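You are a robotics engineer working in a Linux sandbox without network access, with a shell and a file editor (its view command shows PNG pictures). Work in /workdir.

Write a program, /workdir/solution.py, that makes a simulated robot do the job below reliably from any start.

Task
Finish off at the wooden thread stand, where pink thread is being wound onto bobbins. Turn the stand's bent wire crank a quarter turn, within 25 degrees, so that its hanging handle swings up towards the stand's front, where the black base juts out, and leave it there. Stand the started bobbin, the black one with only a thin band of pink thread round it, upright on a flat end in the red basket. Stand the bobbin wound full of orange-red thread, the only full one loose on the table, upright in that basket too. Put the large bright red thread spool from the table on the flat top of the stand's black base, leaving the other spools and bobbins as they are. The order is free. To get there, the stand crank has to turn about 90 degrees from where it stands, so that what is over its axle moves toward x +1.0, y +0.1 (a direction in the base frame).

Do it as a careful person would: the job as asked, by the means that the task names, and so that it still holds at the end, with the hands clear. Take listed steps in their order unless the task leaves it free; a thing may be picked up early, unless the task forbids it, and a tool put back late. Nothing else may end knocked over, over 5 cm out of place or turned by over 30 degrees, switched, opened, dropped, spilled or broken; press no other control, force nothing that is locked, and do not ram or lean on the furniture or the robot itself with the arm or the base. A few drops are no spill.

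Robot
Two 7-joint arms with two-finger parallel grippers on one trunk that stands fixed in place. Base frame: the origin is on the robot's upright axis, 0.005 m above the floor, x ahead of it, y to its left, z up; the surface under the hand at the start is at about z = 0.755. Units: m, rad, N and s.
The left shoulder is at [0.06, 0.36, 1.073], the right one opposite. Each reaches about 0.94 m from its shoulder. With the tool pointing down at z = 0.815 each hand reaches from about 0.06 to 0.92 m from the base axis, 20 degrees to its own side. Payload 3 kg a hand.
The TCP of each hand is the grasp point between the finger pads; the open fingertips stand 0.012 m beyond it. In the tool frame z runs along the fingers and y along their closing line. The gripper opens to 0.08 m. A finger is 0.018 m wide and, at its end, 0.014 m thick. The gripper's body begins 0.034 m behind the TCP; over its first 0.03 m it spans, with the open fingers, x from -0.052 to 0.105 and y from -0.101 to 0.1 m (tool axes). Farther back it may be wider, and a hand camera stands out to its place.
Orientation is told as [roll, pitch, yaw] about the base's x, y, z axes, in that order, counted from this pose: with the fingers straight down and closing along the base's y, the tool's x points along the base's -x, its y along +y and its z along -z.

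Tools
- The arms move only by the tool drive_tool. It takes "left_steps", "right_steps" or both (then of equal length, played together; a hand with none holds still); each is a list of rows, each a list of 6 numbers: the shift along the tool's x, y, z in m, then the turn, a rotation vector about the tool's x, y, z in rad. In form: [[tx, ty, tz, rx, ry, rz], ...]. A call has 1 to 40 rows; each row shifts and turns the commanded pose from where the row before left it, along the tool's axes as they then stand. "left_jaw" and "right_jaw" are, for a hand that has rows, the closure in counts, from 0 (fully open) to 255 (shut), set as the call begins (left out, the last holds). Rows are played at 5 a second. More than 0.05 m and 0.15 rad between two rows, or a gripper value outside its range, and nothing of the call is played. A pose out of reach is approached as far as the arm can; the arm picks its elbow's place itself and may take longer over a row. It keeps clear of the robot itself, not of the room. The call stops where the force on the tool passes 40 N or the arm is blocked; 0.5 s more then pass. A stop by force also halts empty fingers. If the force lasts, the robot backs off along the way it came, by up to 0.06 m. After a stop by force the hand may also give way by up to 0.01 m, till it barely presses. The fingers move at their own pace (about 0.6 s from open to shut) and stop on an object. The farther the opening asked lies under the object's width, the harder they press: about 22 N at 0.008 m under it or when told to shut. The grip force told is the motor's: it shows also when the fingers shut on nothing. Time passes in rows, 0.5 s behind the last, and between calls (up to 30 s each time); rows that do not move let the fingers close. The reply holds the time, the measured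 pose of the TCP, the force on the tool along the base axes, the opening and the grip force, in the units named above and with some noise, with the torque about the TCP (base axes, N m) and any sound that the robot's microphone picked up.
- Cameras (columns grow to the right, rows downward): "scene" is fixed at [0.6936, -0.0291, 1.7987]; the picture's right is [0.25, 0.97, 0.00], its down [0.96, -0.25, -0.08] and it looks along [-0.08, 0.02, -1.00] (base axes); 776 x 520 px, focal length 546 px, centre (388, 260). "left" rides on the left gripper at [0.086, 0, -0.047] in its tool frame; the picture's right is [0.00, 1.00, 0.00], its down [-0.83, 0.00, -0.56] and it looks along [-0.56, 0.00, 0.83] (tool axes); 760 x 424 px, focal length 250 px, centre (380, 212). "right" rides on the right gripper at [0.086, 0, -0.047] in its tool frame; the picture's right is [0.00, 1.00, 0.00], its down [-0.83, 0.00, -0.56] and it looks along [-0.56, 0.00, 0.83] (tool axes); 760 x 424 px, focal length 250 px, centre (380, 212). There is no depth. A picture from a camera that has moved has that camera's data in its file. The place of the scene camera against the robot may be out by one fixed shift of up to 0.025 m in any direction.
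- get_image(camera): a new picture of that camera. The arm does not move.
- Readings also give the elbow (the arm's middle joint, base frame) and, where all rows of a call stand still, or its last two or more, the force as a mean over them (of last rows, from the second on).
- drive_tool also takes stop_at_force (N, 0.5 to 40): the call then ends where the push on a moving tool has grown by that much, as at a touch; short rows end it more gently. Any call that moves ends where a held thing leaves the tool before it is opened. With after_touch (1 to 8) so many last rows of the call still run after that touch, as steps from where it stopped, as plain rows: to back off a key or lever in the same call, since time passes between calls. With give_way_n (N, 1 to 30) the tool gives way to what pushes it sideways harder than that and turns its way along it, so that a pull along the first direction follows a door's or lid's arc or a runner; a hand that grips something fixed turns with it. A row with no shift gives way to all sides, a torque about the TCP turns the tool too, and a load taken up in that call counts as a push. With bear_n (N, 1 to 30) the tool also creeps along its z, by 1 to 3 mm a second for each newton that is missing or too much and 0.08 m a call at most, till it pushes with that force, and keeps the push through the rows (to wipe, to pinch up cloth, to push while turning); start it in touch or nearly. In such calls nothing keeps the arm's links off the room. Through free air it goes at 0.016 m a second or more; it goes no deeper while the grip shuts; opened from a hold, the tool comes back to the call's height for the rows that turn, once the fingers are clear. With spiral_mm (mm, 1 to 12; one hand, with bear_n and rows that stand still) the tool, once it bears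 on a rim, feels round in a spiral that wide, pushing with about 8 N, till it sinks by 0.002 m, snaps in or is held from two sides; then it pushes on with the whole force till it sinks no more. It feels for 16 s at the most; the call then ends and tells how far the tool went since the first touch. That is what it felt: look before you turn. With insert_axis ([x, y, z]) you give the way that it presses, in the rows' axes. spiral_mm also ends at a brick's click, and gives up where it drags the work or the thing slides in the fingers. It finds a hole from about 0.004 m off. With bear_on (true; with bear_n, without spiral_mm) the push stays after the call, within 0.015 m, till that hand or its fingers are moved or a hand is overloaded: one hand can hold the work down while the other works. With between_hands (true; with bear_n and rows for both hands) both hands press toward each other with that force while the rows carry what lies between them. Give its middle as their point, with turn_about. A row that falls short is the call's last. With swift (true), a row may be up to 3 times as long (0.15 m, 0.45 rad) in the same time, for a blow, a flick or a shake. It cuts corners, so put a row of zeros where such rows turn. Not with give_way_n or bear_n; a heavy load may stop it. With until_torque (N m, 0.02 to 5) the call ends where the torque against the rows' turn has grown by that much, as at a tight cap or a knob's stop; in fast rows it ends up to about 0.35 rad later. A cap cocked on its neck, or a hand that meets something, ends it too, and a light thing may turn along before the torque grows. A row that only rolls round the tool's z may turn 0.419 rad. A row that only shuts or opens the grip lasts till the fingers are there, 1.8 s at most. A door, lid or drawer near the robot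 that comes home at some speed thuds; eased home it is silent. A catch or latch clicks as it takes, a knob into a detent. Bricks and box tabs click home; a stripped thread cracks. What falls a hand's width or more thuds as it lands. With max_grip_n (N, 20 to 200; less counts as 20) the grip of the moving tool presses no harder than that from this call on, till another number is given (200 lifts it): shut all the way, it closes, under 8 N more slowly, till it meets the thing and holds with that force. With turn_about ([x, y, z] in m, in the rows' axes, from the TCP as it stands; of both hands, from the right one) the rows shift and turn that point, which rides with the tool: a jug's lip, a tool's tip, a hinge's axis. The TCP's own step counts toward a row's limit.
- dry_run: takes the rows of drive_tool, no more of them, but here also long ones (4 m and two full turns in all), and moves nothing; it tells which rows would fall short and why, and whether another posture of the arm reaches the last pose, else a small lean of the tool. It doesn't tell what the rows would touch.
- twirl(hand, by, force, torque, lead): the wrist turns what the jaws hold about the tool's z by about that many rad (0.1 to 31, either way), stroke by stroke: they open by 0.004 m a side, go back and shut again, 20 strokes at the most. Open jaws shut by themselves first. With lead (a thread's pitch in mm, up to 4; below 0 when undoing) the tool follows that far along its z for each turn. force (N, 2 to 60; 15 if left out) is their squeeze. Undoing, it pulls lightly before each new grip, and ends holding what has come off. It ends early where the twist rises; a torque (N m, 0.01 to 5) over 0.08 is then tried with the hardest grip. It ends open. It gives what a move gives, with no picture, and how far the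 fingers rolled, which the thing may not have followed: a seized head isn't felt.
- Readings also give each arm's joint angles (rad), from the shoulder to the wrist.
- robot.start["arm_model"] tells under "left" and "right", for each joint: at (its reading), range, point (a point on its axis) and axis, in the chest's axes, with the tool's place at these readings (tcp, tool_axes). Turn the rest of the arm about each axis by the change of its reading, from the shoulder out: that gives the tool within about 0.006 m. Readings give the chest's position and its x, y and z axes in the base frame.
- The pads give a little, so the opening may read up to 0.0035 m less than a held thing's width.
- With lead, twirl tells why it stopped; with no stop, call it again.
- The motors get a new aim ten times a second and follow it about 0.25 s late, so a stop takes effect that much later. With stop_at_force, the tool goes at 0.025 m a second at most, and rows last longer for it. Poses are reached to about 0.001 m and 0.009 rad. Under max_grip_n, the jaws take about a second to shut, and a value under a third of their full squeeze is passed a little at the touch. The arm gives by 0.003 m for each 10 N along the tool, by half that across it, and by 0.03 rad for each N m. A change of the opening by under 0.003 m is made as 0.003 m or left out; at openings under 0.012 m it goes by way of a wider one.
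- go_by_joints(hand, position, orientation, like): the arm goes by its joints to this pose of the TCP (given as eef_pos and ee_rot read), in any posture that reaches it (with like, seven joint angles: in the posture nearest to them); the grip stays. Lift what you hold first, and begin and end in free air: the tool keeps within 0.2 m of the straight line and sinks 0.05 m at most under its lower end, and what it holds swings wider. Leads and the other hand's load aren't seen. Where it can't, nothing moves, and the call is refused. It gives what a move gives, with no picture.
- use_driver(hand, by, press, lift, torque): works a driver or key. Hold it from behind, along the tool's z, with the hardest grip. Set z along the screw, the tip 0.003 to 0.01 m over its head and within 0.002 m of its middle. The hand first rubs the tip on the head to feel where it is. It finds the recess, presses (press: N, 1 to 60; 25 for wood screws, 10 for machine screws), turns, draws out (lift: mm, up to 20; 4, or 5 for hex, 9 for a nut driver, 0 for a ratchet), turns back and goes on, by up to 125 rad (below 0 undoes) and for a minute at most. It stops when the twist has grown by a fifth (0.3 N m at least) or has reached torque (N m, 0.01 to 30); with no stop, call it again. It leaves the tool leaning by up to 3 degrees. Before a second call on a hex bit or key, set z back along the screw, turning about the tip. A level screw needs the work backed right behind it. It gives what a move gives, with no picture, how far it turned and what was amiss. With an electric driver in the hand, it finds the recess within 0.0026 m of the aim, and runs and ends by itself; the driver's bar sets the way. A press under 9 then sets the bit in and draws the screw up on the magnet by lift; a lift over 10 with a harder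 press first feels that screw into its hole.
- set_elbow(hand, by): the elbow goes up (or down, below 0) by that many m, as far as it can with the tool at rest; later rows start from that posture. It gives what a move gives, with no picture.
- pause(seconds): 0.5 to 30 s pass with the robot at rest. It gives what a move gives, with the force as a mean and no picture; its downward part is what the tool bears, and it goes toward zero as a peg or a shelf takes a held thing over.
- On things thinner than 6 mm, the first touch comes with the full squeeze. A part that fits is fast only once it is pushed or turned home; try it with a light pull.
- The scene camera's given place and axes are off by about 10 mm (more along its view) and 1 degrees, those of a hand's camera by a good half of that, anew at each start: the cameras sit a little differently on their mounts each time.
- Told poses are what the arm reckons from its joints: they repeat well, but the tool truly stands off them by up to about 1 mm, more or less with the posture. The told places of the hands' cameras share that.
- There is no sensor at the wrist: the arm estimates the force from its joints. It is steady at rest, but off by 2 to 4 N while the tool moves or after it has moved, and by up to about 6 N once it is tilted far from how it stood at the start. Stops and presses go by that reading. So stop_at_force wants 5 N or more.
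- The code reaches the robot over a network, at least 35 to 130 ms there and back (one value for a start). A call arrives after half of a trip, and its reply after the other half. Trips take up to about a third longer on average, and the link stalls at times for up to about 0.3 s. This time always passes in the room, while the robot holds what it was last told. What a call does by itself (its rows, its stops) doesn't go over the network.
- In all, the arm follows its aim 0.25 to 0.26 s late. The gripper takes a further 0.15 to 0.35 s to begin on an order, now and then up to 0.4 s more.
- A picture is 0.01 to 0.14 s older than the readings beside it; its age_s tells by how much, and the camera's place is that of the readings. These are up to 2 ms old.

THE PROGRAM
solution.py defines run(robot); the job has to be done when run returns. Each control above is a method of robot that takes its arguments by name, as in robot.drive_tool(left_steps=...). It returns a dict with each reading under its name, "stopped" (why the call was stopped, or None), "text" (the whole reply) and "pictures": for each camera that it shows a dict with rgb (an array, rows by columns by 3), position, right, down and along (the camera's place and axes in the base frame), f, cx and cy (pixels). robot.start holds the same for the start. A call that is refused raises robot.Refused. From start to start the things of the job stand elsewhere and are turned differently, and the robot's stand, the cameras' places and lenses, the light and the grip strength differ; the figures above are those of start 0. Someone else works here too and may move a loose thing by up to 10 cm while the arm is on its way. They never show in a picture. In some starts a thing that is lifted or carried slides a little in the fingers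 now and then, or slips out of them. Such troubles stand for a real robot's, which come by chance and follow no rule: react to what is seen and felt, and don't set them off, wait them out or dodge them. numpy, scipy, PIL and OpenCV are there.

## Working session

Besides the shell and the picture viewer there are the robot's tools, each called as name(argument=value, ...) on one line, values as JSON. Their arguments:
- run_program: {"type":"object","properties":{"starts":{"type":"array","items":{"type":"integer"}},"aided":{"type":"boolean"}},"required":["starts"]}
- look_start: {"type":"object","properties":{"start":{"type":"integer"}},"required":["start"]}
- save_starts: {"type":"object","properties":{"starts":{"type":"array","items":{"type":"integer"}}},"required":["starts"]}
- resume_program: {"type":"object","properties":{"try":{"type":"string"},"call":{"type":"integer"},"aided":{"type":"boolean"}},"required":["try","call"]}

Start 0 reads:
time: 0.0
left_eef_pos: [0.6251, 0.2042, 1.0673]
left_ee_rot: [0.0, -0.002, 0.002]
left_force: [0.0, 0.0, 0.0]
left_torque: [0.0, 0.0, 0.0]
left_width: 0.0799
left_grip_force: 0.1
left_joint angles: [0.187, 0.119, 0.086, 1.93, -0.012, 1.093, 0.279]
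left_elbow: [0.1751, 0.3311, 1.377]
right_eef_pos: [0.4788, -0.2349, 1.0659]
right_ee_rot: [0.0, 0.0, 0.0]
right_force: [0.0, 0.0, 0.0]
right_torque: [0.0, 0.0, 0.0]
right_width: 0.0799
right_grip_force: 0.1
right_joint angles: [0.138, -0.33, 0.145, 2.435, 0.054, 1.033, 0.246]
right_elbow: [0.0329, -0.3519, 1.398]
chest position: [0.0001, 0.0001, 1.0729]
chest axes: [[1.0, 0.0, 0.0], [0.0, 1.0, 0.0], [0.0, 0.0, 1.0]]
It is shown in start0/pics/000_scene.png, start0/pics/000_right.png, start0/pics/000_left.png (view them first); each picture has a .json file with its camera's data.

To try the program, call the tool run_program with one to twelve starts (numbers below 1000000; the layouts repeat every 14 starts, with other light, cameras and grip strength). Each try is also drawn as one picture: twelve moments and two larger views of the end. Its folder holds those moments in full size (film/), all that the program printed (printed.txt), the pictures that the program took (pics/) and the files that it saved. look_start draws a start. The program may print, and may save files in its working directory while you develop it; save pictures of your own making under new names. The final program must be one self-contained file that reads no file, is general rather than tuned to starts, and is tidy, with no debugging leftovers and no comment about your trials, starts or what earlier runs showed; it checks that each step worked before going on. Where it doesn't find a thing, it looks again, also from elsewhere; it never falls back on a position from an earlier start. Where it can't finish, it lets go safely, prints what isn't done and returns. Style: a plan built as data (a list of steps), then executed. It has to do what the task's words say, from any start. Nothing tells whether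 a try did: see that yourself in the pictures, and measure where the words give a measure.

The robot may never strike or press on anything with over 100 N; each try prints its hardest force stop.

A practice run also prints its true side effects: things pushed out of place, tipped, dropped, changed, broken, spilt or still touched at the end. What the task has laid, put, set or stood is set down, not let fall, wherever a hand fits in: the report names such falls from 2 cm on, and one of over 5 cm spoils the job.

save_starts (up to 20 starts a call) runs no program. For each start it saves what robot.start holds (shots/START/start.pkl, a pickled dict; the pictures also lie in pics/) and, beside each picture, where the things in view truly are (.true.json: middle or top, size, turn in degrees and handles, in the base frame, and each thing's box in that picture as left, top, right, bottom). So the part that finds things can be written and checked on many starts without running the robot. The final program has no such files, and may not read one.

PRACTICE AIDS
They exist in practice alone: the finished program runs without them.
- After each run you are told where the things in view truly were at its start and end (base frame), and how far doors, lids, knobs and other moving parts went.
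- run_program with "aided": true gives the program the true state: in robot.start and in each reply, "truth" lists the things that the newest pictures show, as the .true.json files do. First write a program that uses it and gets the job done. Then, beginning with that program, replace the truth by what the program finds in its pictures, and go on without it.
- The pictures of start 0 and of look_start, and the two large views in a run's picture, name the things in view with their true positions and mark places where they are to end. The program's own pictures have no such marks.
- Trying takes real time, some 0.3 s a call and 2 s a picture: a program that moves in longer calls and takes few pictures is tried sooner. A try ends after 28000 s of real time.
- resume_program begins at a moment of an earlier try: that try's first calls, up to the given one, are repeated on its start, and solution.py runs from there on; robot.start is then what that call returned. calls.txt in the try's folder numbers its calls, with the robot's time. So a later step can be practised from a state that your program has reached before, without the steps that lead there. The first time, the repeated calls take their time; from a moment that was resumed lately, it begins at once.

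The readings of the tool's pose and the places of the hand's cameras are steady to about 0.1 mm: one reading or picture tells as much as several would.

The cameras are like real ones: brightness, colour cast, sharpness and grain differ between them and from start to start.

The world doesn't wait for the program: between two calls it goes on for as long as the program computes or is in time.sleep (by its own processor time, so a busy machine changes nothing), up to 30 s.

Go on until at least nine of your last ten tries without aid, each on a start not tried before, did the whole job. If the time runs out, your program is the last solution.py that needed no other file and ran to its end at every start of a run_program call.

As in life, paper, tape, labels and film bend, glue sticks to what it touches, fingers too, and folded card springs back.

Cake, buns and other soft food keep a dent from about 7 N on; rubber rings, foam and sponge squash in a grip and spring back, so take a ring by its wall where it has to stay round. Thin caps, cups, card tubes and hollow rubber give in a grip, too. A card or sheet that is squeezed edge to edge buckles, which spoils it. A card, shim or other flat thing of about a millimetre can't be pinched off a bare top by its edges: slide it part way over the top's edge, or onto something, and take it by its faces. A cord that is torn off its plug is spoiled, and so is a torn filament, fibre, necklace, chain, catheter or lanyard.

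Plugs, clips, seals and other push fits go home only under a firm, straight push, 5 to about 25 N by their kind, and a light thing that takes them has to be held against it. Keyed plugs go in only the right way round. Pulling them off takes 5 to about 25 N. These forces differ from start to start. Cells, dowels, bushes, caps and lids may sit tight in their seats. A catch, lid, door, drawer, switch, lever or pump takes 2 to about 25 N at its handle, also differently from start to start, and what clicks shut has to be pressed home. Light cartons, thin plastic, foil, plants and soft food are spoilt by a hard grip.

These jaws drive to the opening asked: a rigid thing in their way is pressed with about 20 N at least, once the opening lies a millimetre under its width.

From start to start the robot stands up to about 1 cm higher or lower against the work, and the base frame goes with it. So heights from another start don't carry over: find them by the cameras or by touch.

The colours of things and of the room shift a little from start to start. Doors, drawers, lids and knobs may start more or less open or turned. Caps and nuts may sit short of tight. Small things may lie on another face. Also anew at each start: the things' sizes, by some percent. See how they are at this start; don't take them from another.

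```bash
cd /workdir; ls -laR . | head -50; cat start0/pics/*.json; nproc; free -g; python3 -c "import numpy, scipy, cv2, PIL; print(numpy.__version__, scipy.__version__, cv2.__version__, PIL.__version__)"; python3 --version; pip list 2>/dev/null
```

```text
.:
total 16
drwxr-xr-x  4 agent agent 4096 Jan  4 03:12 .
drwxr-xr-x 22 root  root  4096 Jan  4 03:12 ..
drwxr-xr-x  2 agent agent 4096 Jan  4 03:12 pics
drwxr-xr-x  3 agent agent 4096 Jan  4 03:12 start0

./pics:
total 8
drwxr-xr-x 2 agent agent 4096 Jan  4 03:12 .
drwxr-xr-x 4 agent agent 4096 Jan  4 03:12 ..

./start0:
total 12
drwxr-xr-x 3 agent agent 4096 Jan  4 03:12 .
drwxr-xr-x 4 agent agent 4096 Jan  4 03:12 ..
drwxr-xr-x 2 agent agent 4096 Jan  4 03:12 pics

./start0/pics:
total 1644
drwxr-xr-x 2 agent agent   4096 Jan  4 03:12 .
drwxr-xr-x 3 agent agent   4096 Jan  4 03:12 ..
-rw-r--r-- 1 agent agent    195 Jan  1  1970 000_left.json
-rw-r--r-- 1 agent agent 514749 Jan  1  1970 000_left.png
-rw-r--r-- 1 agent agent    196 Jan  1  1970 000_right.json
-rw-r--r-- 1 agent agent 492275 Jan  1  1970 000_right.png
-rw-r--r-- 1 agent agent    197 Jan  1  1970 000_scene.json
-rw-r--r-- 1 agent agent 648514 Jan  1  1970 000_scene.png
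{"position": [0.5414, 0.2034, 1.1141], "right": [-0.0012, 1.0, 0.0003], "down": [0.8261, 0.0008, 0.5635], "along": [0.5635, 0.0009, -0.8261], "f": 250.5, "cx": 380.0, "cy": 212.0, "age_s": 0.024}{"position": [0.3933, -0.234, 1.1138], "right": [-0.0001, 1.0, 0.0005], "down": [0.8267, -0.0001, 0.5627], "along": [0.5627, 0.0006, -0.8267], "f": 250.5, "cx": 380.0, "cy": 212.0, "age_s": 0.029}{"position": [0.6936, -0.0291, 1.7987], "right": [0.2539, 0.9672, 0.0], "down": [0.9641, -0.2531, -0.0796], "along": [-0.077, 0.0202, -0.9968], "f": 545.5, "cx": 388.0, "cy": 260.0, "age_s": 0.088}2
               total        used        free      shared  buff/cache   available
Mem:               3           0           3           0           0           3
Swap:              0           0           0
2.3.5 1.16.1 4.12.0 12.3.0
Python 3.13.15
```

View /workdir/start0/pics/000_scene.png

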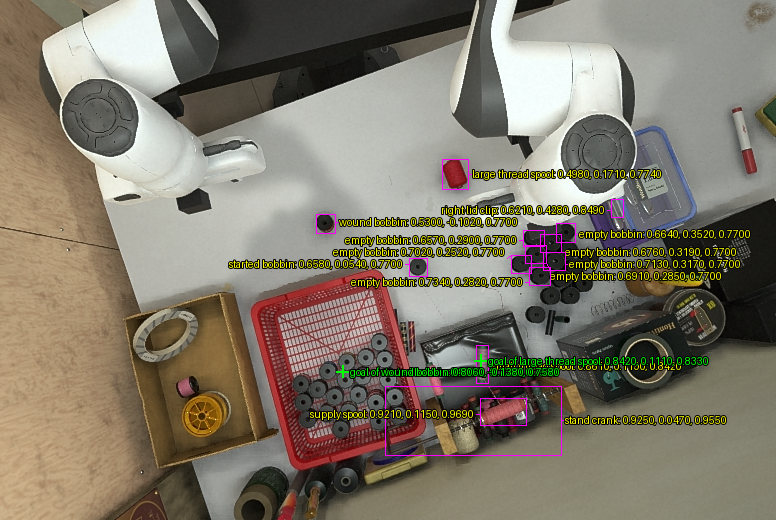

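View /workdir/start0/pics/000_right.png

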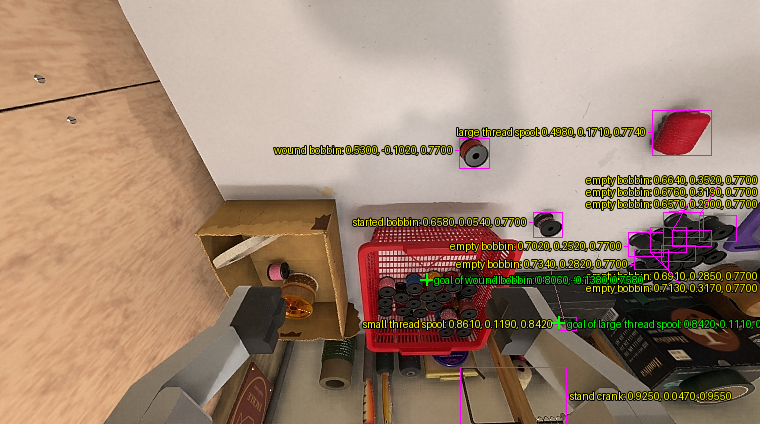

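View /workdir/start0/pics/000_left.png

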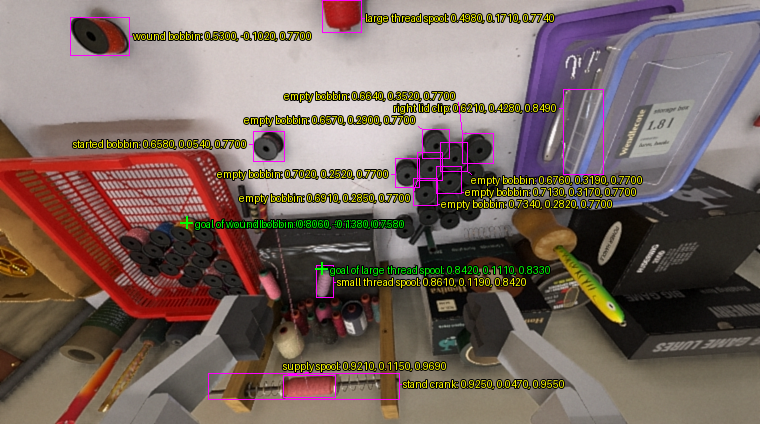

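save_starts(starts=[0,1,2,3,4,5,6,7,8,9,10,11,12,13])

```text
shots/0: start.pkl, pics/000_scene.true.json, pics/000_right.true.json, pics/000_left.true.json
shots/1: start.pkl, pics/000_scene.true.json, pics/000_right.true.json, pics/000_left.true.json
shots/2: start.pkl, pics/000_scene.true.json, pics/000_right.true.json, pics/000_left.true.json
shots/3: start.pkl, pics/000_scene.true.json, pics/000_right.true.json, pics/000_left.true.json
shots/4: start.pkl, pics/000_scene.true.json, pics/000_right.true.json, pics/000_left.true.json
shots/5: start.pkl, pics/000_scene.true.json, pics/000_right.true.json, pics/000_left.true.json
shots/6: start.pkl, pics/000_scene.true.json, pics/000_right.true.json, pics/000_left.true.json
shots/7: start.pkl, pics/000_scene.true.json, pics/000_right.true.json, pics/000_left.true.json
shots/8: start.pkl, pics/000_scene.true.json, pics/000_right.true.json, pics/000_left.true.json
shots/9: start.pkl, pics/000_scene.true.json, pics/000_right.true.json, pics/000_left.true.json
shots/10: start.pkl, pics/000_scene.true.json, pics/000_right.true.json, pics/000_left.true.json
shots/11: start.pkl, pics/000_scene.true.json, pics/000_right.true.json, pics/000_left.true.json
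shots/12: start.pkl, pics/000_scene.true.json, pics/000_right.true.json, pics/000_left.true.json
shots/13: start.pkl, pics/000_scene.true.json, pics/000_right.true.json, pics/000_left.true.json
```

```bash
cd /workdir; ls -R shots/0; cat shots/0/pics/000_scene.true.json; echo; python3 -c "
import pickle
d=pickle.load(open('shots/0/start.pkl','rb'))
for k,v in d.items():
    if k=='pictures':
        for c,p in v.items(): print(c,{a:(b if a!='rgb' else b.shape) for a,b in p.items()})
    else: print(k,repr(v))
"
```

```text
shots/0:
pics
start.pkl

shots/0/pics:
000_left.json
000_left.png
000_left.true.json
000_right.json
000_right.png
000_right.true.json
000_scene.json
000_scene.png
000_scene.true.json
{"time_s": 0.0, "things": [{"name": "stand crank", "centre": [0.925, 0.047, 0.955], "handles": [[0.921, -0.061, 0.888]], "moves": "turns", "axis": [0.11, -0.99, 0.0], "pivot": [0.92, 0.118, 0.969], "now": 0.0, "shut_open": [0.0, 360.0], "box": [385, 386, 561, 455]}, {"name": "started bobbin", "centre": [0.658, 0.054, 0.77], "size": [0.034, 0.034, 0.03], "yaw": -121.0, "tilt": 0, "foot_top_z": [0.755, 0.785], "box": [409, 258, 427, 276]}, {"name": "red basket", "top": [0.806, -0.138, 0.758], "size": [0.2, 0.26], "yaw": -88.0}, {"name": "wound bobbin", "centre": [0.53, -0.102, 0.77], "size": [0.034, 0.034, 0.03], "yaw": 166.0, "tilt": 0, "foot_top_z": [0.755, 0.785], "box": [316, 214, 335, 233]}, {"name": "large thread spool", "centre": [0.498, 0.171, 0.774], "size": [0.04, 0.039, 0.058], "yaw": -84.0, "tilt": 90, "foot_top_z": [0.755, 0.793], "box": [442, 159, 468, 189]}, {"name": "thread stand base", "top": [0.842, 0.111, 0.833], "size": [0.16, 0.084], "yaw": -84.0}, {"name": "empty bobbin", "centre": [0.702, 0.252, 0.77], "size": [0.034, 0.034, 0.03], "yaw": -23.0, "tilt":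 0, "foot_top_z": [0.755, 0.785], "box": [511, 255, 531, 273]}, {"name": "empty bobbin", "centre": [0.657, 0.29, 0.77], "size": [0.034, 0.034, 0.03], "yaw": -45.0, "tilt": 0, "foot_top_z": [0.755, 0.785], "box": [523, 230, 544, 246]}, {"name": "right lid clip", "centre": [0.621, 0.428, 0.849], "handles": [[0.621, 0.428, 0.84]], "moves": "turns", "axis": [-0.99, -0.11, 0.0], "pivot": [0.621, 0.428, 0.859], "now": 0.0, "shut_open": [0.0, 95.0], "box": [611, 199, 623, 217]}, {"name": "empty bobbin", "centre": [0.691, 0.285, 0.77], "size": [0.034, 0.034, 0.03], "yaw": -45.0, "tilt": 0, "foot_top_z": [0.755, 0.785], "box": [525, 245, 546, 263]}, {"name": "empty bobbin", "centre": [0.676, 0.319, 0.77], "size": [0.034, 0.034, 0.03], "yaw": -70.0, "tilt": 0, "foot_top_z": [0.755, 0.785], "box": [540, 234, 561, 252]}, {"name": "supply spool", "centre": [0.921, 0.115, 0.969], "moves": "turns", "axis": [0.11, -0.99, 0.0], "pivot": [0.921, 0.115, 0.969], "now": 0.0, "shut_open": [0.0, 360.0], "box": [480, 398, 526, 425]}, {"name": "empty bobbin", "centre": [0.734, 0.282, 0.77], "size": [0.034, 0.034, 0.03], "yaw": -79.0, "tilt": 0, "foot_top_z": [0.755, 0.785], "box": [529, 267, 550, 285]}, {"name": "empty bobbin", "centre": [0.713, 0.317, 0.77], "size": [0.034, 0.034, 0.03], "yaw": -24.0, "tilt": 0, "foot_top_z": [0.755, 0.785], "box": [543, 252, 565, 270]}, {"name": "empty bobbin", "centre": [0.664, 0.352, 0.77], "size": [0.034, 0.034, 0.03], "yaw": -33.0, "tilt": 0, "foot_top_z": [0.755, 0.785], "box": [556, 223, 575, 242]}, {"name": "small thread spool", "centre": [0.861, 0.119, 0.842], "size": [0.02, 0.019, 0.067], "yaw": -107.0, "tilt": 90, "foot_top_z": [0.833, 0.852], "box": [476, 345, 488, 383]}]}
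stopped None
text 'time: 0.0\nleft_eef_pos: [0.6251, 0.2042, 1.0673]\nleft_ee_rot: [0.0, -0.002, 0.002]\nleft_force: [0.0, 0.0, 0.0]\nleft_torque: [0.0, 0.0, 0.0]\nleft_width: 0.0799\nleft_grip_force: 0.1\nleft_joint angles: [0.187, 0.119, 0.086, 1.93, -0.012, 1.093, 0.279]\nleft_elbow: [0.1751, 0.3311, 1.377]\nright_eef_pos: [0.4788, -0.2349, 1.0659]\nright_ee_rot: [0.0, 0.0, 0.0]\nright_force: [0.0, 0.0, 0.0]\nright_torque: [0.0, 0.0, 0.0]\nright_width: 0.0799\nright_grip_force: 0.1\nright_joint angles: [0.138, -0.33, 0.145, 2.435, 0.054, 1.033, 0.246]\nright_elbow: [0.0329, -0.3519, 1.398]\nchest position: [0.0001, 0.0001, 1.0729]\nchest axes: [[1.0, 0.0, 0.0], [0.0, 1.0, 0.0], [0.0, 0.0, 1.0]]'
time 0.0
left_eef_pos [0.6251, 0.2042, 1.0673]
left_ee_rot [0.0, -0.002, 0.002]
left_force [0.0, 0.0, 0.0]
left_torque [0.0, 0.0, 0.0]
left_width 0.0799
left_grip_force 0.1
left_joint angles [0.187, 0.119, 0.086, 1.93, -0.012, 1.093, 0.279]
left_elbow [0.1751, 0.3311, 1.377]
right_eef_pos [0.4788, -0.2349, 1.0659]
right_ee_rot [0.0, 0.0, 0.0]
right_force [0.0, 0.0, 0.0]
right_torque [0.0, 0.0, 0.0]
right_width 0.0799
right_grip_force 0.1
right_joint angles [0.138, -0.33, 0.145, 2.435, 0.054, 1.033, 0.246]
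right_elbow [0.0329, -0.3519, 1.398]
chest position [0.0001, 0.0001, 1.0729]
chest axes [[1.0, 0.0, 0.0], [0.0, 1.0, 0.0], [0.0, 0.0, 1.0]]
scene {'position': array([ 0.6936, -0.0291,  1.7987]), 'right': array([0.2539, 0.9672, 0.    ]), 'down': array([ 0.9641, -0.2531, -0.0796]), 'along': array([-0.077 ,  0.0202, -0.9968]), 'f': 545.5, 'cx': 388.0, 'cy': 260.0, 'age_s': 0.088, 'rgb': (520, 776, 3)}
right {'position': array([ 0.3933, -0.234 ,  1.1138]), 'right': array([-1.e-04,  1.e+00,  5.e-04]), 'down': array([ 8.267e-01, -1.000e-04,  5.627e-01]), 'along': array([ 5.627e-01,  6.000e-04, -8.267e-01]), 'f': 250.5, 'cx': 380.0, 'cy': 212.0, 'age_s': 0.029, 'rgb': (424, 760, 3)}
left {'position': array([0.5414, 0.2034, 1.1141]), 'right': array([-1.2e-03,  1.0e+00,  3.0e-04]), 'down': array([8.261e-01, 8.000e-04, 5.635e-01]), 'along': array([ 0.5635,  0.0009, -0.8261]), 'f': 250.5, 'cx': 380.0, 'cy': 212.0, 'age_s': 0.024, 'rgb': (424, 760, 3)}
arm_model {'left': {'at': [0.18658, 0.11781, 0.0857, 1.93068, -0.01152, 1.09205, 0.27855], 'range': [[-2.86234, 2.86234], [-1.72788, 1.72788], [-2.86234, 2.86234], [0.10472, 3.03687], [-2.86234, 2.86234], [-0.57596, 3.12414], [-3.64774, 2.07694]], 'point': [[0.06, 0.36, 0.0], [0.06, 0.36, 0.0], [0.0965, 0.3531, 0.3138], [0.1754, 0.331, 0.3041], [0.5402, 0.2283, 0.201], [0.5402, 0.2283, 0.201], [0.625, 0.2042, 0.0942]], 'axis': [[0.0, 0.0, -1.0], [0.1855, 0.9826, 0.0], [-0.1155, 0.0218, -0.9931], [0.2684, 0.9633, -0.0101], [-0.8544, 0.2428, 0.4593], [0.2734, 0.9619, 0.0001], [-0.0015, 0.0003, 1.0]], 'slides': [False, False, False, False, False, False, False], 'tcp': [0.6252, 0.2042, -0.0058], 'tool_axes': [[-1.0, -0.0016, -0.0015], [-0.0016, 1.0, -0.0003], [0.0015, -0.0003, -1.0]]}, 'right': {'at': [0.13753, -0.32987, 0.14504, 2.43491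, 0.05428, 1.03376, 0.24679], 'range': [[-2.86234, 2.86234], [-1.72788, 1.72788], [-2.86234, 2.86234], [0.10472, 3.03687], [-2.86234, 2.86234], [-0.57596, 3.12414], [-3.64774, 2.07694]], 'point': [[0.06, -0.36, 0.0], [0.06, -0.36, 0.0], [-0.0414, -0.374, 0.299], [0.0335, -0.3516, 0.3254], [0.3932, -0.2563, 0.1999], [0.3932, -0.2563, 0.1999], [0.4786, -0.2348, 0.0929]], 'axis': [[0.0, 0.0, 1.0], [-0.1372, 0.9905, 0.0], [-0.3209, -0.0444, 0.9461], [-0.2712, 0.9614, -0.0468], [0.8333, 0.2102, -0.5113], [-0.2447, 0.9696, -0.0003], [0.0004, -0.0002, -1.0]], 'slides': [False, False, False, False, False, False, False], 'tcp': [0.4786, -0.2348, -0.0071], 'tool_axes': [[-1.0, -0.0004, -0.0004], [-0.0004, 1.0, -0.0002], [0.0004, -0.0002, -1.0]]}}
```

View /workdir/shots/0/pics/000_scene.png

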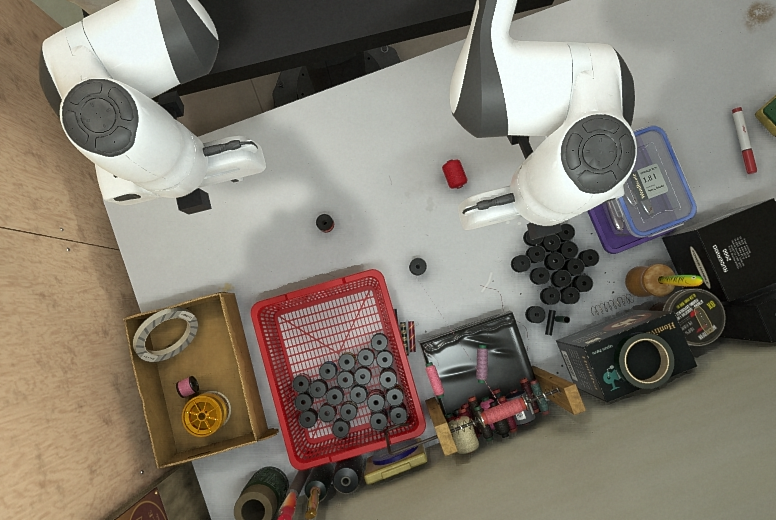

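```bash
cd /workdir; mkdir -p dev; cat > dev/mont.py <<'E'
import sys, cv2, numpy as np
def mont(files, cols, out, scale=1.0, labels=None):
    ims=[cv2.imread(f) if isinstance(f,str) else f for f in files]
    ims=[cv2.resize(i,None,fx=scale,fy=scale,interpolation=cv2.INTER_AREA if scale<1 else cv2.INTER_CUBIC) for i in ims]
    h=max(i.shape[0] for i in ims); w=max(i.shape[1] for i in ims)
    rows=(len(ims)+cols-1)//cols
    M=np.zeros((rows*h,cols*w,3),np.uint8)
    for k,i in enumerate(ims):
        r,c=divmod(k,cols); M[r*h:r*h+i.shape[0],c*w:c*w+i.shape[1]]=i
        if labels: cv2.putText(M,str(labels[k]),(c*w+5,r*h+20),0,0.7,(0,255,255),2)
    cv2.imwrite(out,M)
E
python3 - <<'E'
import sys; sys.path.insert(0,'dev')
from mont import mont
import json
mont([f'shots/{s}/pics/000_scene.png' for s in range(1,7)],2,'dev/m1.png',1.0,list(range(1,7)))
mont([f'shots/{s}/pics/000_scene.png' for s in range(7,14)],2,'dev/m2.png',1.0,list(range(7,14)))
for s in range(14):
    T={}
    for c in ['scene','left','right']:
        for t in json.load(open(f'shots/{s}/pics/000_{c}.true.json'))['things']:
            T.setdefault(t['name'],t)
    print('---',s)
    for n in ['stand crank','started bobbin','wound bobbin','large thread spool','red basket','thread stand base','small thread spool']:
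        t=T.get(n); 
        print('  ',{k:v for k,v in t.items() if k not in('box','moves','shut_open')} if t else (n,None))
    print('  others',set(T)-{'stand crank','started bobbin','wound bobbin','large thread spool','red basket','thread stand base','small thread spool'})
E
```

```text
--- 0
   {'name': 'stand crank', 'centre': [0.925, 0.047, 0.955], 'handles': [[0.921, -0.061, 0.888]], 'axis': [0.11, -0.99, 0.0], 'pivot': [0.92, 0.118, 0.969], 'now': 0.0}
   {'name': 'started bobbin', 'centre': [0.658, 0.054, 0.77], 'size': [0.034, 0.034, 0.03], 'yaw': -121.0, 'tilt': 0, 'foot_top_z': [0.755, 0.785]}
   {'name': 'wound bobbin', 'centre': [0.53, -0.102, 0.77], 'size': [0.034, 0.034, 0.03], 'yaw': 166.0, 'tilt': 0, 'foot_top_z': [0.755, 0.785]}
   {'name': 'large thread spool', 'centre': [0.498, 0.171, 0.774], 'size': [0.04, 0.039, 0.058], 'yaw': -84.0, 'tilt': 90, 'foot_top_z': [0.755, 0.793]}
   {'name': 'red basket', 'top': [0.806, -0.138, 0.758], 'size': [0.2, 0.26], 'yaw': -88.0}
   {'name': 'thread stand base', 'top': [0.842, 0.111, 0.833], 'size': [0.16, 0.084], 'yaw': -84.0}
   {'name': 'small thread spool', 'centre': [0.861, 0.119, 0.842], 'size': [0.02, 0.019, 0.067], 'yaw': -107.0, 'tilt': 90, 'foot_top_z': [0.833, 0.852]}
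  others {'supply spool', 'right lid clip', 'empty bobbin'}
--- 1
   {'name': 'stand crank', 'centre': [0.894, -0.104, 0.962], 'handles': [[0.869, -0.209, 0.895]], 'axis': [-0.08, -1.0, 0.0], 'pivot': [0.903, -0.033, 0.976], 'now': 0.0}
   {'name': 'started bobbin', 'centre': [0.617, 0.01, 0.777], 'size': [0.033, 0.033, 0.029], 'yaw': -11.0, 'tilt': 0, 'foot_top_z': [0.762, 0.791]}
   {'name': 'wound bobbin', 'centre': [0.444, -0.036, 0.777], 'size': [0.033, 0.033, 0.029], 'yaw': 36.0, 'tilt': 0, 'foot_top_z': [0.762, 0.791]}
   {'name': 'large thread spool', 'centre': [0.498, 0.1, 0.781], 'size': [0.04, 0.039, 0.058], 'yaw': -95.0, 'tilt': 90, 'foot_top_z': [0.762, 0.801]}
   {'name': 'red basket', 'top': [0.741, -0.263, 0.765], 'size': [0.196, 0.255], 'yaw': -99.0}
   {'name': 'thread stand base', 'top': [0.824, -0.025, 0.84], 'size': [0.16, 0.084], 'yaw': -95.0}
   ('small thread spool', None)
  others {'front lid clip', 'empty bobbin', 'right lid clip', 'clip lid'}
--- 2
   {'name': 'stand crank', 'centre': [0.854, -0.011, 0.965], 'handles': [[0.839, -0.118, 0.898]], 'axis': [0.01, -1.0, 0.0], 'pivot': [0.857, 0.06, 0.979], 'now': 0.0}
   {'name': 'started bobbin', 'centre': [0.458, 0.058, 0.779], 'size': [0.032, 0.032, 0.029], 'yaw': -36.0, 'tilt': 0, 'foot_top_z': [0.765, 0.794]}
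   {'name': 'wound bobbin', 'centre': [0.444, -0.031, 0.779], 'size': [0.032, 0.032, 0.029], 'yaw': -57.0, 'tilt': 0, 'foot_top_z': [0.765, 0.794]}
   {'name': 'large thread spool', 'centre': [0.443, 0.158, 0.784], 'size': [0.04, 0.039, 0.058], 'yaw': -90.0, 'tilt': 90, 'foot_top_z': [0.765, 0.803]}
   {'name': 'red basket', 'top': [0.716, -0.183, 0.768], 'size': [0.193, 0.251], 'yaw': -94.0}
   {'name': 'thread stand base', 'top': [0.778, 0.062, 0.843], 'size': [0.16, 0.084], 'yaw': -90.0}
   ('small thread spool', None)
  others {'gold line spool', 'open carton', 'right lid clip', 'filament tape roll', 'empty bobbin'}
--- 3
   {'name': 'stand crank', 'centre': [0.924, -0.081, 0.952], 'handles': [[0.898, -0.185, 0.885]], 'axis': [-0.1, -1.0, 0.0], 'pivot': [0.935, -0.01, 0.967], 'now': 0.0}
   {'name': 'started bobbin', 'centre': [0.53, -0.014, 0.766], 'size': [0.032, 0.032, 0.028], 'yaw': -129.0, 'tilt': 0, 'foot_top_z': [0.752, 0.781]}
   {'name': 'wound bobbin', 'centre': [0.446, -0.053, 0.766], 'size': [0.032, 0.032, 0.028], 'yaw': 19.0, 'tilt': 0, 'foot_top_z': [0.752, 0.781]}
   {'name': 'large thread spool', 'centre': [0.533, 0.131, 0.772], 'size': [0.04, 0.039, 0.058], 'yaw': -96.0, 'tilt': 90, 'foot_top_z': [0.752, 0.791]}
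   {'name': 'red basket', 'top': [0.769, -0.237, 0.755], 'size': [0.188, 0.244], 'yaw': -100.0}
   {'name': 'thread stand base', 'top': [0.856, 0.0, 0.83], 'size': [0.16, 0.084], 'yaw': -96.0}
   ('small thread spool', None)
  others {'front lid clip', 'empty bobbin', 'right lid clip', 'clip lid'}
--- 4
   {'name': 'stand crank', 'centre': [0.901, -0.007, 0.967], 'handles': [[0.88, -0.113, 0.9]], 'axis': [-0.04, -1.0, 0.0], 'pivot': [0.908, 0.064, 0.981], 'now': 0.0}
   {'name': 'started bobbin', 'centre': [0.592, 0.021, 0.781], 'size': [0.033, 0.033, 0.029], 'yaw': -81.0, 'tilt': 0, 'foot_top_z': [0.767, 0.796]}
   {'name': 'wound bobbin', 'centre': [0.409, -0.06, 0.781], 'size': [0.033, 0.033, 0.029], 'yaw': 9.0, 'tilt': 0, 'foot_top_z': [0.767, 0.796]}
   {'name': 'large thread spool', 'centre': [0.498, 0.182, 0.786], 'size': [0.04, 0.039, 0.058], 'yaw': -92.0, 'tilt': 90, 'foot_top_z': [0.767, 0.805]}
   {'name': 'red basket', 'top': [0.754, -0.172, 0.77], 'size': [0.196, 0.255], 'yaw': -97.0}
   {'name': 'thread stand base', 'top': [0.829, 0.069, 0.845], 'size': [0.16, 0.084], 'yaw': -92.0}
   ('small thread spool', None)
  others {'gold line spool', 'open carton', 'right lid clip', 'filament tape roll', 'empty bobbin'}
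--- 5
   {'name': 'stand crank', 'centre': [0.857, -0.05, 0.951], 'handles': [[0.84, -0.156, 0.884]], 'axis': [-0.01, -1.0, 0.0], 'pivot': [0.862, 0.022, 0.965], 'now': 0.0}
   {'name': 'started bobbin', 'centre': [0.568, -0.024, 0.765], 'size': [0.031, 0.031, 0.028], 'yaw': 153.0, 'tilt': 0, 'foot_top_z': [0.751, 0.778]}
   {'name': 'wound bobbin', 'centre': [0.389, -0.039, 0.765], 'size': [0.031, 0.031, 0.028], 'yaw': 2.0, 'tilt': 0, 'foot_top_z': [0.751, 0.778]}
   {'name': 'large thread spool', 'centre': [0.449, 0.128, 0.77], 'size': [0.04, 0.039, 0.058], 'yaw': -91.0, 'tilt': 90, 'foot_top_z': [0.751, 0.789]}
   {'name': 'red basket', 'top': [0.716, -0.218, 0.754], 'size': [0.185, 0.241], 'yaw': -95.0}
   {'name': 'thread stand base', 'top': [0.783, 0.025, 0.829], 'size': [0.16, 0.084], 'yaw': -91.0}
   {'name': 'small thread spool', 'centre': [0.803, 0.03, 0.838], 'size': [0.02, 0.019, 0.067], 'yaw': -114.0, 'tilt': 90, 'foot_top_z': [0.829, 0.848]}
  others {'supply spool', 'right lid clip', 'empty bobbin'}
--- 6
   {'name': 'stand crank', 'centre': [0.926, -0.06, 0.953], 'handles': [[0.9, -0.164, 0.886]], 'axis': [-0.1, -1.0, 0.0], 'pivot': [0.937, 0.012, 0.968], 'now': 0.1}
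   {'name': 'started bobbin', 'centre': [0.477, -0.007, 0.768], 'size': [0.032, 0.032, 0.029], 'yaw': -18.0, 'tilt': 0, 'foot_top_z': [0.753, 0.782]}
   {'name': 'wound bobbin', 'centre': [0.414, -0.071, 0.768], 'size': [0.032, 0.032, 0.029], 'yaw': 156.0, 'tilt': 0, 'foot_top_z': [0.753, 0.782]}
   {'name': 'large thread spool', 'centre': [0.534, 0.15, 0.773], 'size': [0.04, 0.039, 0.058], 'yaw': -95.0, 'tilt': 90, 'foot_top_z': [0.753, 0.792]}
   {'name': 'red basket', 'top': [0.771, -0.216, 0.756], 'size': [0.193, 0.25], 'yaw': -100.0}
   {'name': 'thread stand base', 'top': [0.858, 0.021, 0.831], 'size': [0.16, 0.084], 'yaw': -95.0}
   ('small thread spool', None)
  others {'open carton', 'right lid clip', 'filament tape roll', 'empty bobbin', 'front lid clip', 'clip lid'}
--- 7
   {'name': 'stand crank', 'centre': [0.933, -0.121, 0.96], 'handles': [[0.906, -0.225, 0.893]], 'axis': [-0.1, -0.99, 0.0], 'pivot': [0.944, -0.05, 0.974], 'now': 0.0}
   {'name': 'started bobbin', 'centre': [0.615, 0.009, 0.774], 'size': [0.031, 0.031, 0.028], 'yaw': 115.0, 'tilt': 0, 'foot_top_z': [0.76, 0.788]}
   {'name': 'wound bobbin', 'centre': [0.534, -0.173, 0.774], 'size': [0.031, 0.031, 0.028], 'yaw': 17.0, 'tilt': 0, 'foot_top_z': [0.76, 0.788]}
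   {'name': 'large thread spool', 'centre': [0.542, 0.091, 0.779], 'size': [0.04, 0.039, 0.058], 'yaw': -96.0, 'tilt': 90, 'foot_top_z': [0.76, 0.799]}
   {'name': 'red basket', 'top': [0.777, -0.277, 0.763], 'size': [0.186, 0.241], 'yaw': -100.0}
   {'name': 'thread stand base', 'top': [0.865, -0.04, 0.838], 'size': [0.16, 0.084], 'yaw': -96.0}
   ('small thread spool', None)
  others {'right lid clip', 'treble hook', 'filament tape roll', 'empty bobbin', 'front lid clip', 'clip lid'}
--- 8
   {'name': 'stand crank', 'centre': [0.93, -0.073, 0.953], 'handles': [[0.903, -0.177, 0.886]], 'axis': [-0.11, -0.99, 0.0], 'pivot': [0.941, -0.002, 0.967], 'now': 0.0}
   {'name': 'started bobbin', 'centre': [0.657, 0.024, 0.767], 'size': [0.031, 0.031, 0.028], 'yaw': -50.0, 'tilt': 0, 'foot_top_z': [0.753, 0.781]}
   {'name': 'wound bobbin', 'centre': [0.516, -0.012, 0.767], 'size': [0.031, 0.031, 0.028], 'yaw': 112.0, 'tilt': 0, 'foot_top_z': [0.753, 0.781]}
   {'name': 'large thread spool', 'centre': [0.541, 0.142, 0.772], 'size': [0.04, 0.039, 0.058], 'yaw': -96.0, 'tilt': 90, 'foot_top_z': [0.753, 0.792]}
   {'name': 'red basket', 'top': [0.773, -0.227, 0.756], 'size': [0.186, 0.242], 'yaw': -101.0}
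   {'name': 'thread stand base', 'top': [0.863, 0.008, 0.831], 'size': [0.16, 0.084], 'yaw': -96.0}
   ('small thread spool', None)
  others {'gold line spool', 'open carton', 'right lid clip', 'filament tape roll', 'empty bobbin', 'front lid clip', 'tan line spool', 'clip lid'}
--- 9
   {'name': 'stand crank', 'centre': [0.92, -0.046, 0.965], 'handles': [[0.896, -0.151, 0.898]], 'axis': [-0.08, -1.0, 0.0], 'pivot': [0.929, 0.025, 0.98], 'now': 0.0}
   {'name': 'started bobbin', 'centre': [0.513, 0.038, 0.779], 'size': [0.032, 0.032, 0.028], 'yaw': -176.0, 'tilt': 0, 'foot_top_z': [0.765, 0.794]}
   {'name': 'wound bobbin', 'centre': [0.439, -0.019, 0.779], 'size': [0.032, 0.032, 0.028], 'yaw': -64.0, 'tilt': 0, 'foot_top_z': [0.765, 0.794]}
   {'name': 'large thread spool', 'centre': [0.524, 0.156, 0.784], 'size': [0.04, 0.039, 0.058], 'yaw': -94.0, 'tilt': 90, 'foot_top_z': [0.765, 0.804]}
   {'name': 'red basket', 'top': [0.768, -0.205, 0.768], 'size': [0.19, 0.247], 'yaw': -99.0}
   {'name': 'thread stand base', 'top': [0.85, 0.033, 0.843], 'size': [0.16, 0.084], 'yaw': -94.0}
   {'name': 'small thread spool', 'centre': [0.87, 0.037, 0.853], 'size': [0.02, 0.019, 0.067], 'yaw': -117.0, 'tilt': 90, 'foot_top_z': [0.843, 0.863]}
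  others {'filament tape roll', 'supply spool', 'right lid clip', 'empty bobbin'}
--- 10
   {'name': 'stand crank', 'centre': [0.903, -0.013, 0.966], 'handles': [[0.896, -0.12, 0.899]], 'axis': [0.08, -1.0, 0.0], 'pivot': [0.901, 0.059, 0.981], 'now': 0.0}
   {'name': 'started bobbin', 'centre': [0.625, 0.07, 0.78], 'size': [0.032, 0.032, 0.029], 'yaw': 102.0, 'tilt': 0, 'foot_top_z': [0.766, 0.795]}
   {'name': 'wound bobbin', 'centre': [0.453, -0.025, 0.78], 'size': [0.032, 0.032, 0.029], 'yaw': 150.0, 'tilt': 0, 'foot_top_z': [0.766, 0.795]}
   {'name': 'large thread spool', 'centre': [0.48, 0.124, 0.785], 'size': [0.04, 0.039, 0.058], 'yaw': -85.0, 'tilt': 90, 'foot_top_z': [0.766, 0.805]}
   {'name': 'red basket', 'top': [0.779, -0.194, 0.769], 'size': [0.191, 0.248], 'yaw': -90.0}
   {'name': 'thread stand base', 'top': [0.822, 0.054, 0.844], 'size': [0.16, 0.084], 'yaw': -85.0}
   ('small thread spool', None)
  others {'front lid clip', 'yellow lure', 'right lid clip', 'clip lid'}
--- 11
   {'name': 'stand crank', 'centre': [0.888, 0.015, 0.962], 'handles': [[0.876, -0.092, 0.895]], 'axis': [0.04, -1.0, 0.0], 'pivot': [0.889, 0.087, 0.977], 'now': 0.0}
   {'name': 'started bobbin', 'centre': [0.586, 0.079, 0.777], 'size': [0.033, 0.033, 0.029], 'yaw': -27.0, 'tilt': 0, 'foot_top_z': [0.762, 0.791]}
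   {'name': 'wound bobbin', 'centre': [0.504, -0.088, 0.777], 'size': [0.033, 0.033, 0.029], 'yaw': -92.0, 'tilt': 0, 'foot_top_z': [0.762, 0.791]}
   {'name': 'large thread spool', 'centre': [0.471, 0.172, 0.782], 'size': [0.04, 0.039, 0.058], 'yaw': -88.0, 'tilt': 90, 'foot_top_z': [0.762, 0.801]}
   {'name': 'red basket', 'top': [0.755, -0.16, 0.765], 'size': [0.195, 0.253], 'yaw': -93.0}
   {'name': 'thread stand base', 'top': [0.81, 0.086, 0.84], 'size': [0.16, 0.084], 'yaw': -88.0}
   ('small thread spool', None)
  others {'foam tape roll', 'yellow lure', 'right lid clip', 'tall reel box lid', 'filament tape roll', 'empty bobbin', 'clip lid', 'back lid clip'}
--- 12
   {'name': 'stand crank', 'centre': [0.912, -0.012, 0.958], 'handles': [[0.9, -0.119, 0.891]], 'axis': [0.04, -1.0, 0.0], 'pivot': [0.912, 0.06, 0.972], 'now': 0.0}
   {'name': 'started bobbin', 'centre': [0.586, 0.012, 0.772], 'size': [0.033, 0.033, 0.03], 'yaw': -169.0, 'tilt': 0, 'foot_top_z': [0.758, 0.787]}
   {'name': 'wound bobbin', 'centre': [0.52, -0.112, 0.772], 'size': [0.033, 0.033, 0.03], 'yaw': 31.0, 'tilt': 0, 'foot_top_z': [0.758, 0.787]}
   {'name': 'large thread spool', 'centre': [0.495, 0.143, 0.777], 'size': [0.04, 0.039, 0.058], 'yaw': -88.0, 'tilt': 90, 'foot_top_z': [0.758, 0.796]}
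   {'name': 'red basket', 'top': [0.779, -0.188, 0.761], 'size': [0.197, 0.256], 'yaw': -92.0}
   {'name': 'thread stand base', 'top': [0.833, 0.059, 0.836], 'size': [0.16, 0.084], 'yaw': -88.0}
   ('small thread spool', None)
  others {'gold line spool', 'open carton', 'right lid clip', 'filament tape roll', 'empty bobbin'}
--- 13
   {'name': 'stand crank', 'centre': [0.889, -0.003, 0.963], 'handles': [[0.872, -0.109, 0.896]], 'axis': [-0.01, -1.0, 0.0], 'pivot': [0.893, 0.069, 0.977], 'now': 0.0}
   {'name': 'started bobbin', 'centre': [0.63, 0.113, 0.777], 'size': [0.032, 0.032, 0.029], 'yaw': 115.0, 'tilt': 0, 'foot_top_z': [0.763, 0.791]}
   {'name': 'wound bobbin', 'centre': [0.514, -0.045, 0.777], 'size': [0.032, 0.032, 0.029], 'yaw': 88.0, 'tilt': 0, 'foot_top_z': [0.763, 0.791]}
   {'name': 'large thread spool', 'centre': [0.48, 0.172, 0.782], 'size': [0.04, 0.039, 0.058], 'yaw': -90.0, 'tilt': 90, 'foot_top_z': [0.763, 0.801]}
   {'name': 'red basket', 'top': [0.748, -0.172, 0.766], 'size': [0.19, 0.247], 'yaw': -95.0}
   {'name': 'thread stand base', 'top': [0.814, 0.071, 0.841], 'size': [0.16, 0.084], 'yaw': -90.0}
   ('small thread spool', None)
  others {'gold line spool', 'yellow lure', 'open carton', 'right lid clip', 'filament tape roll', 'empty bobbin', 'clip lid', 'front lid clip', 'back lid clip'}
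```

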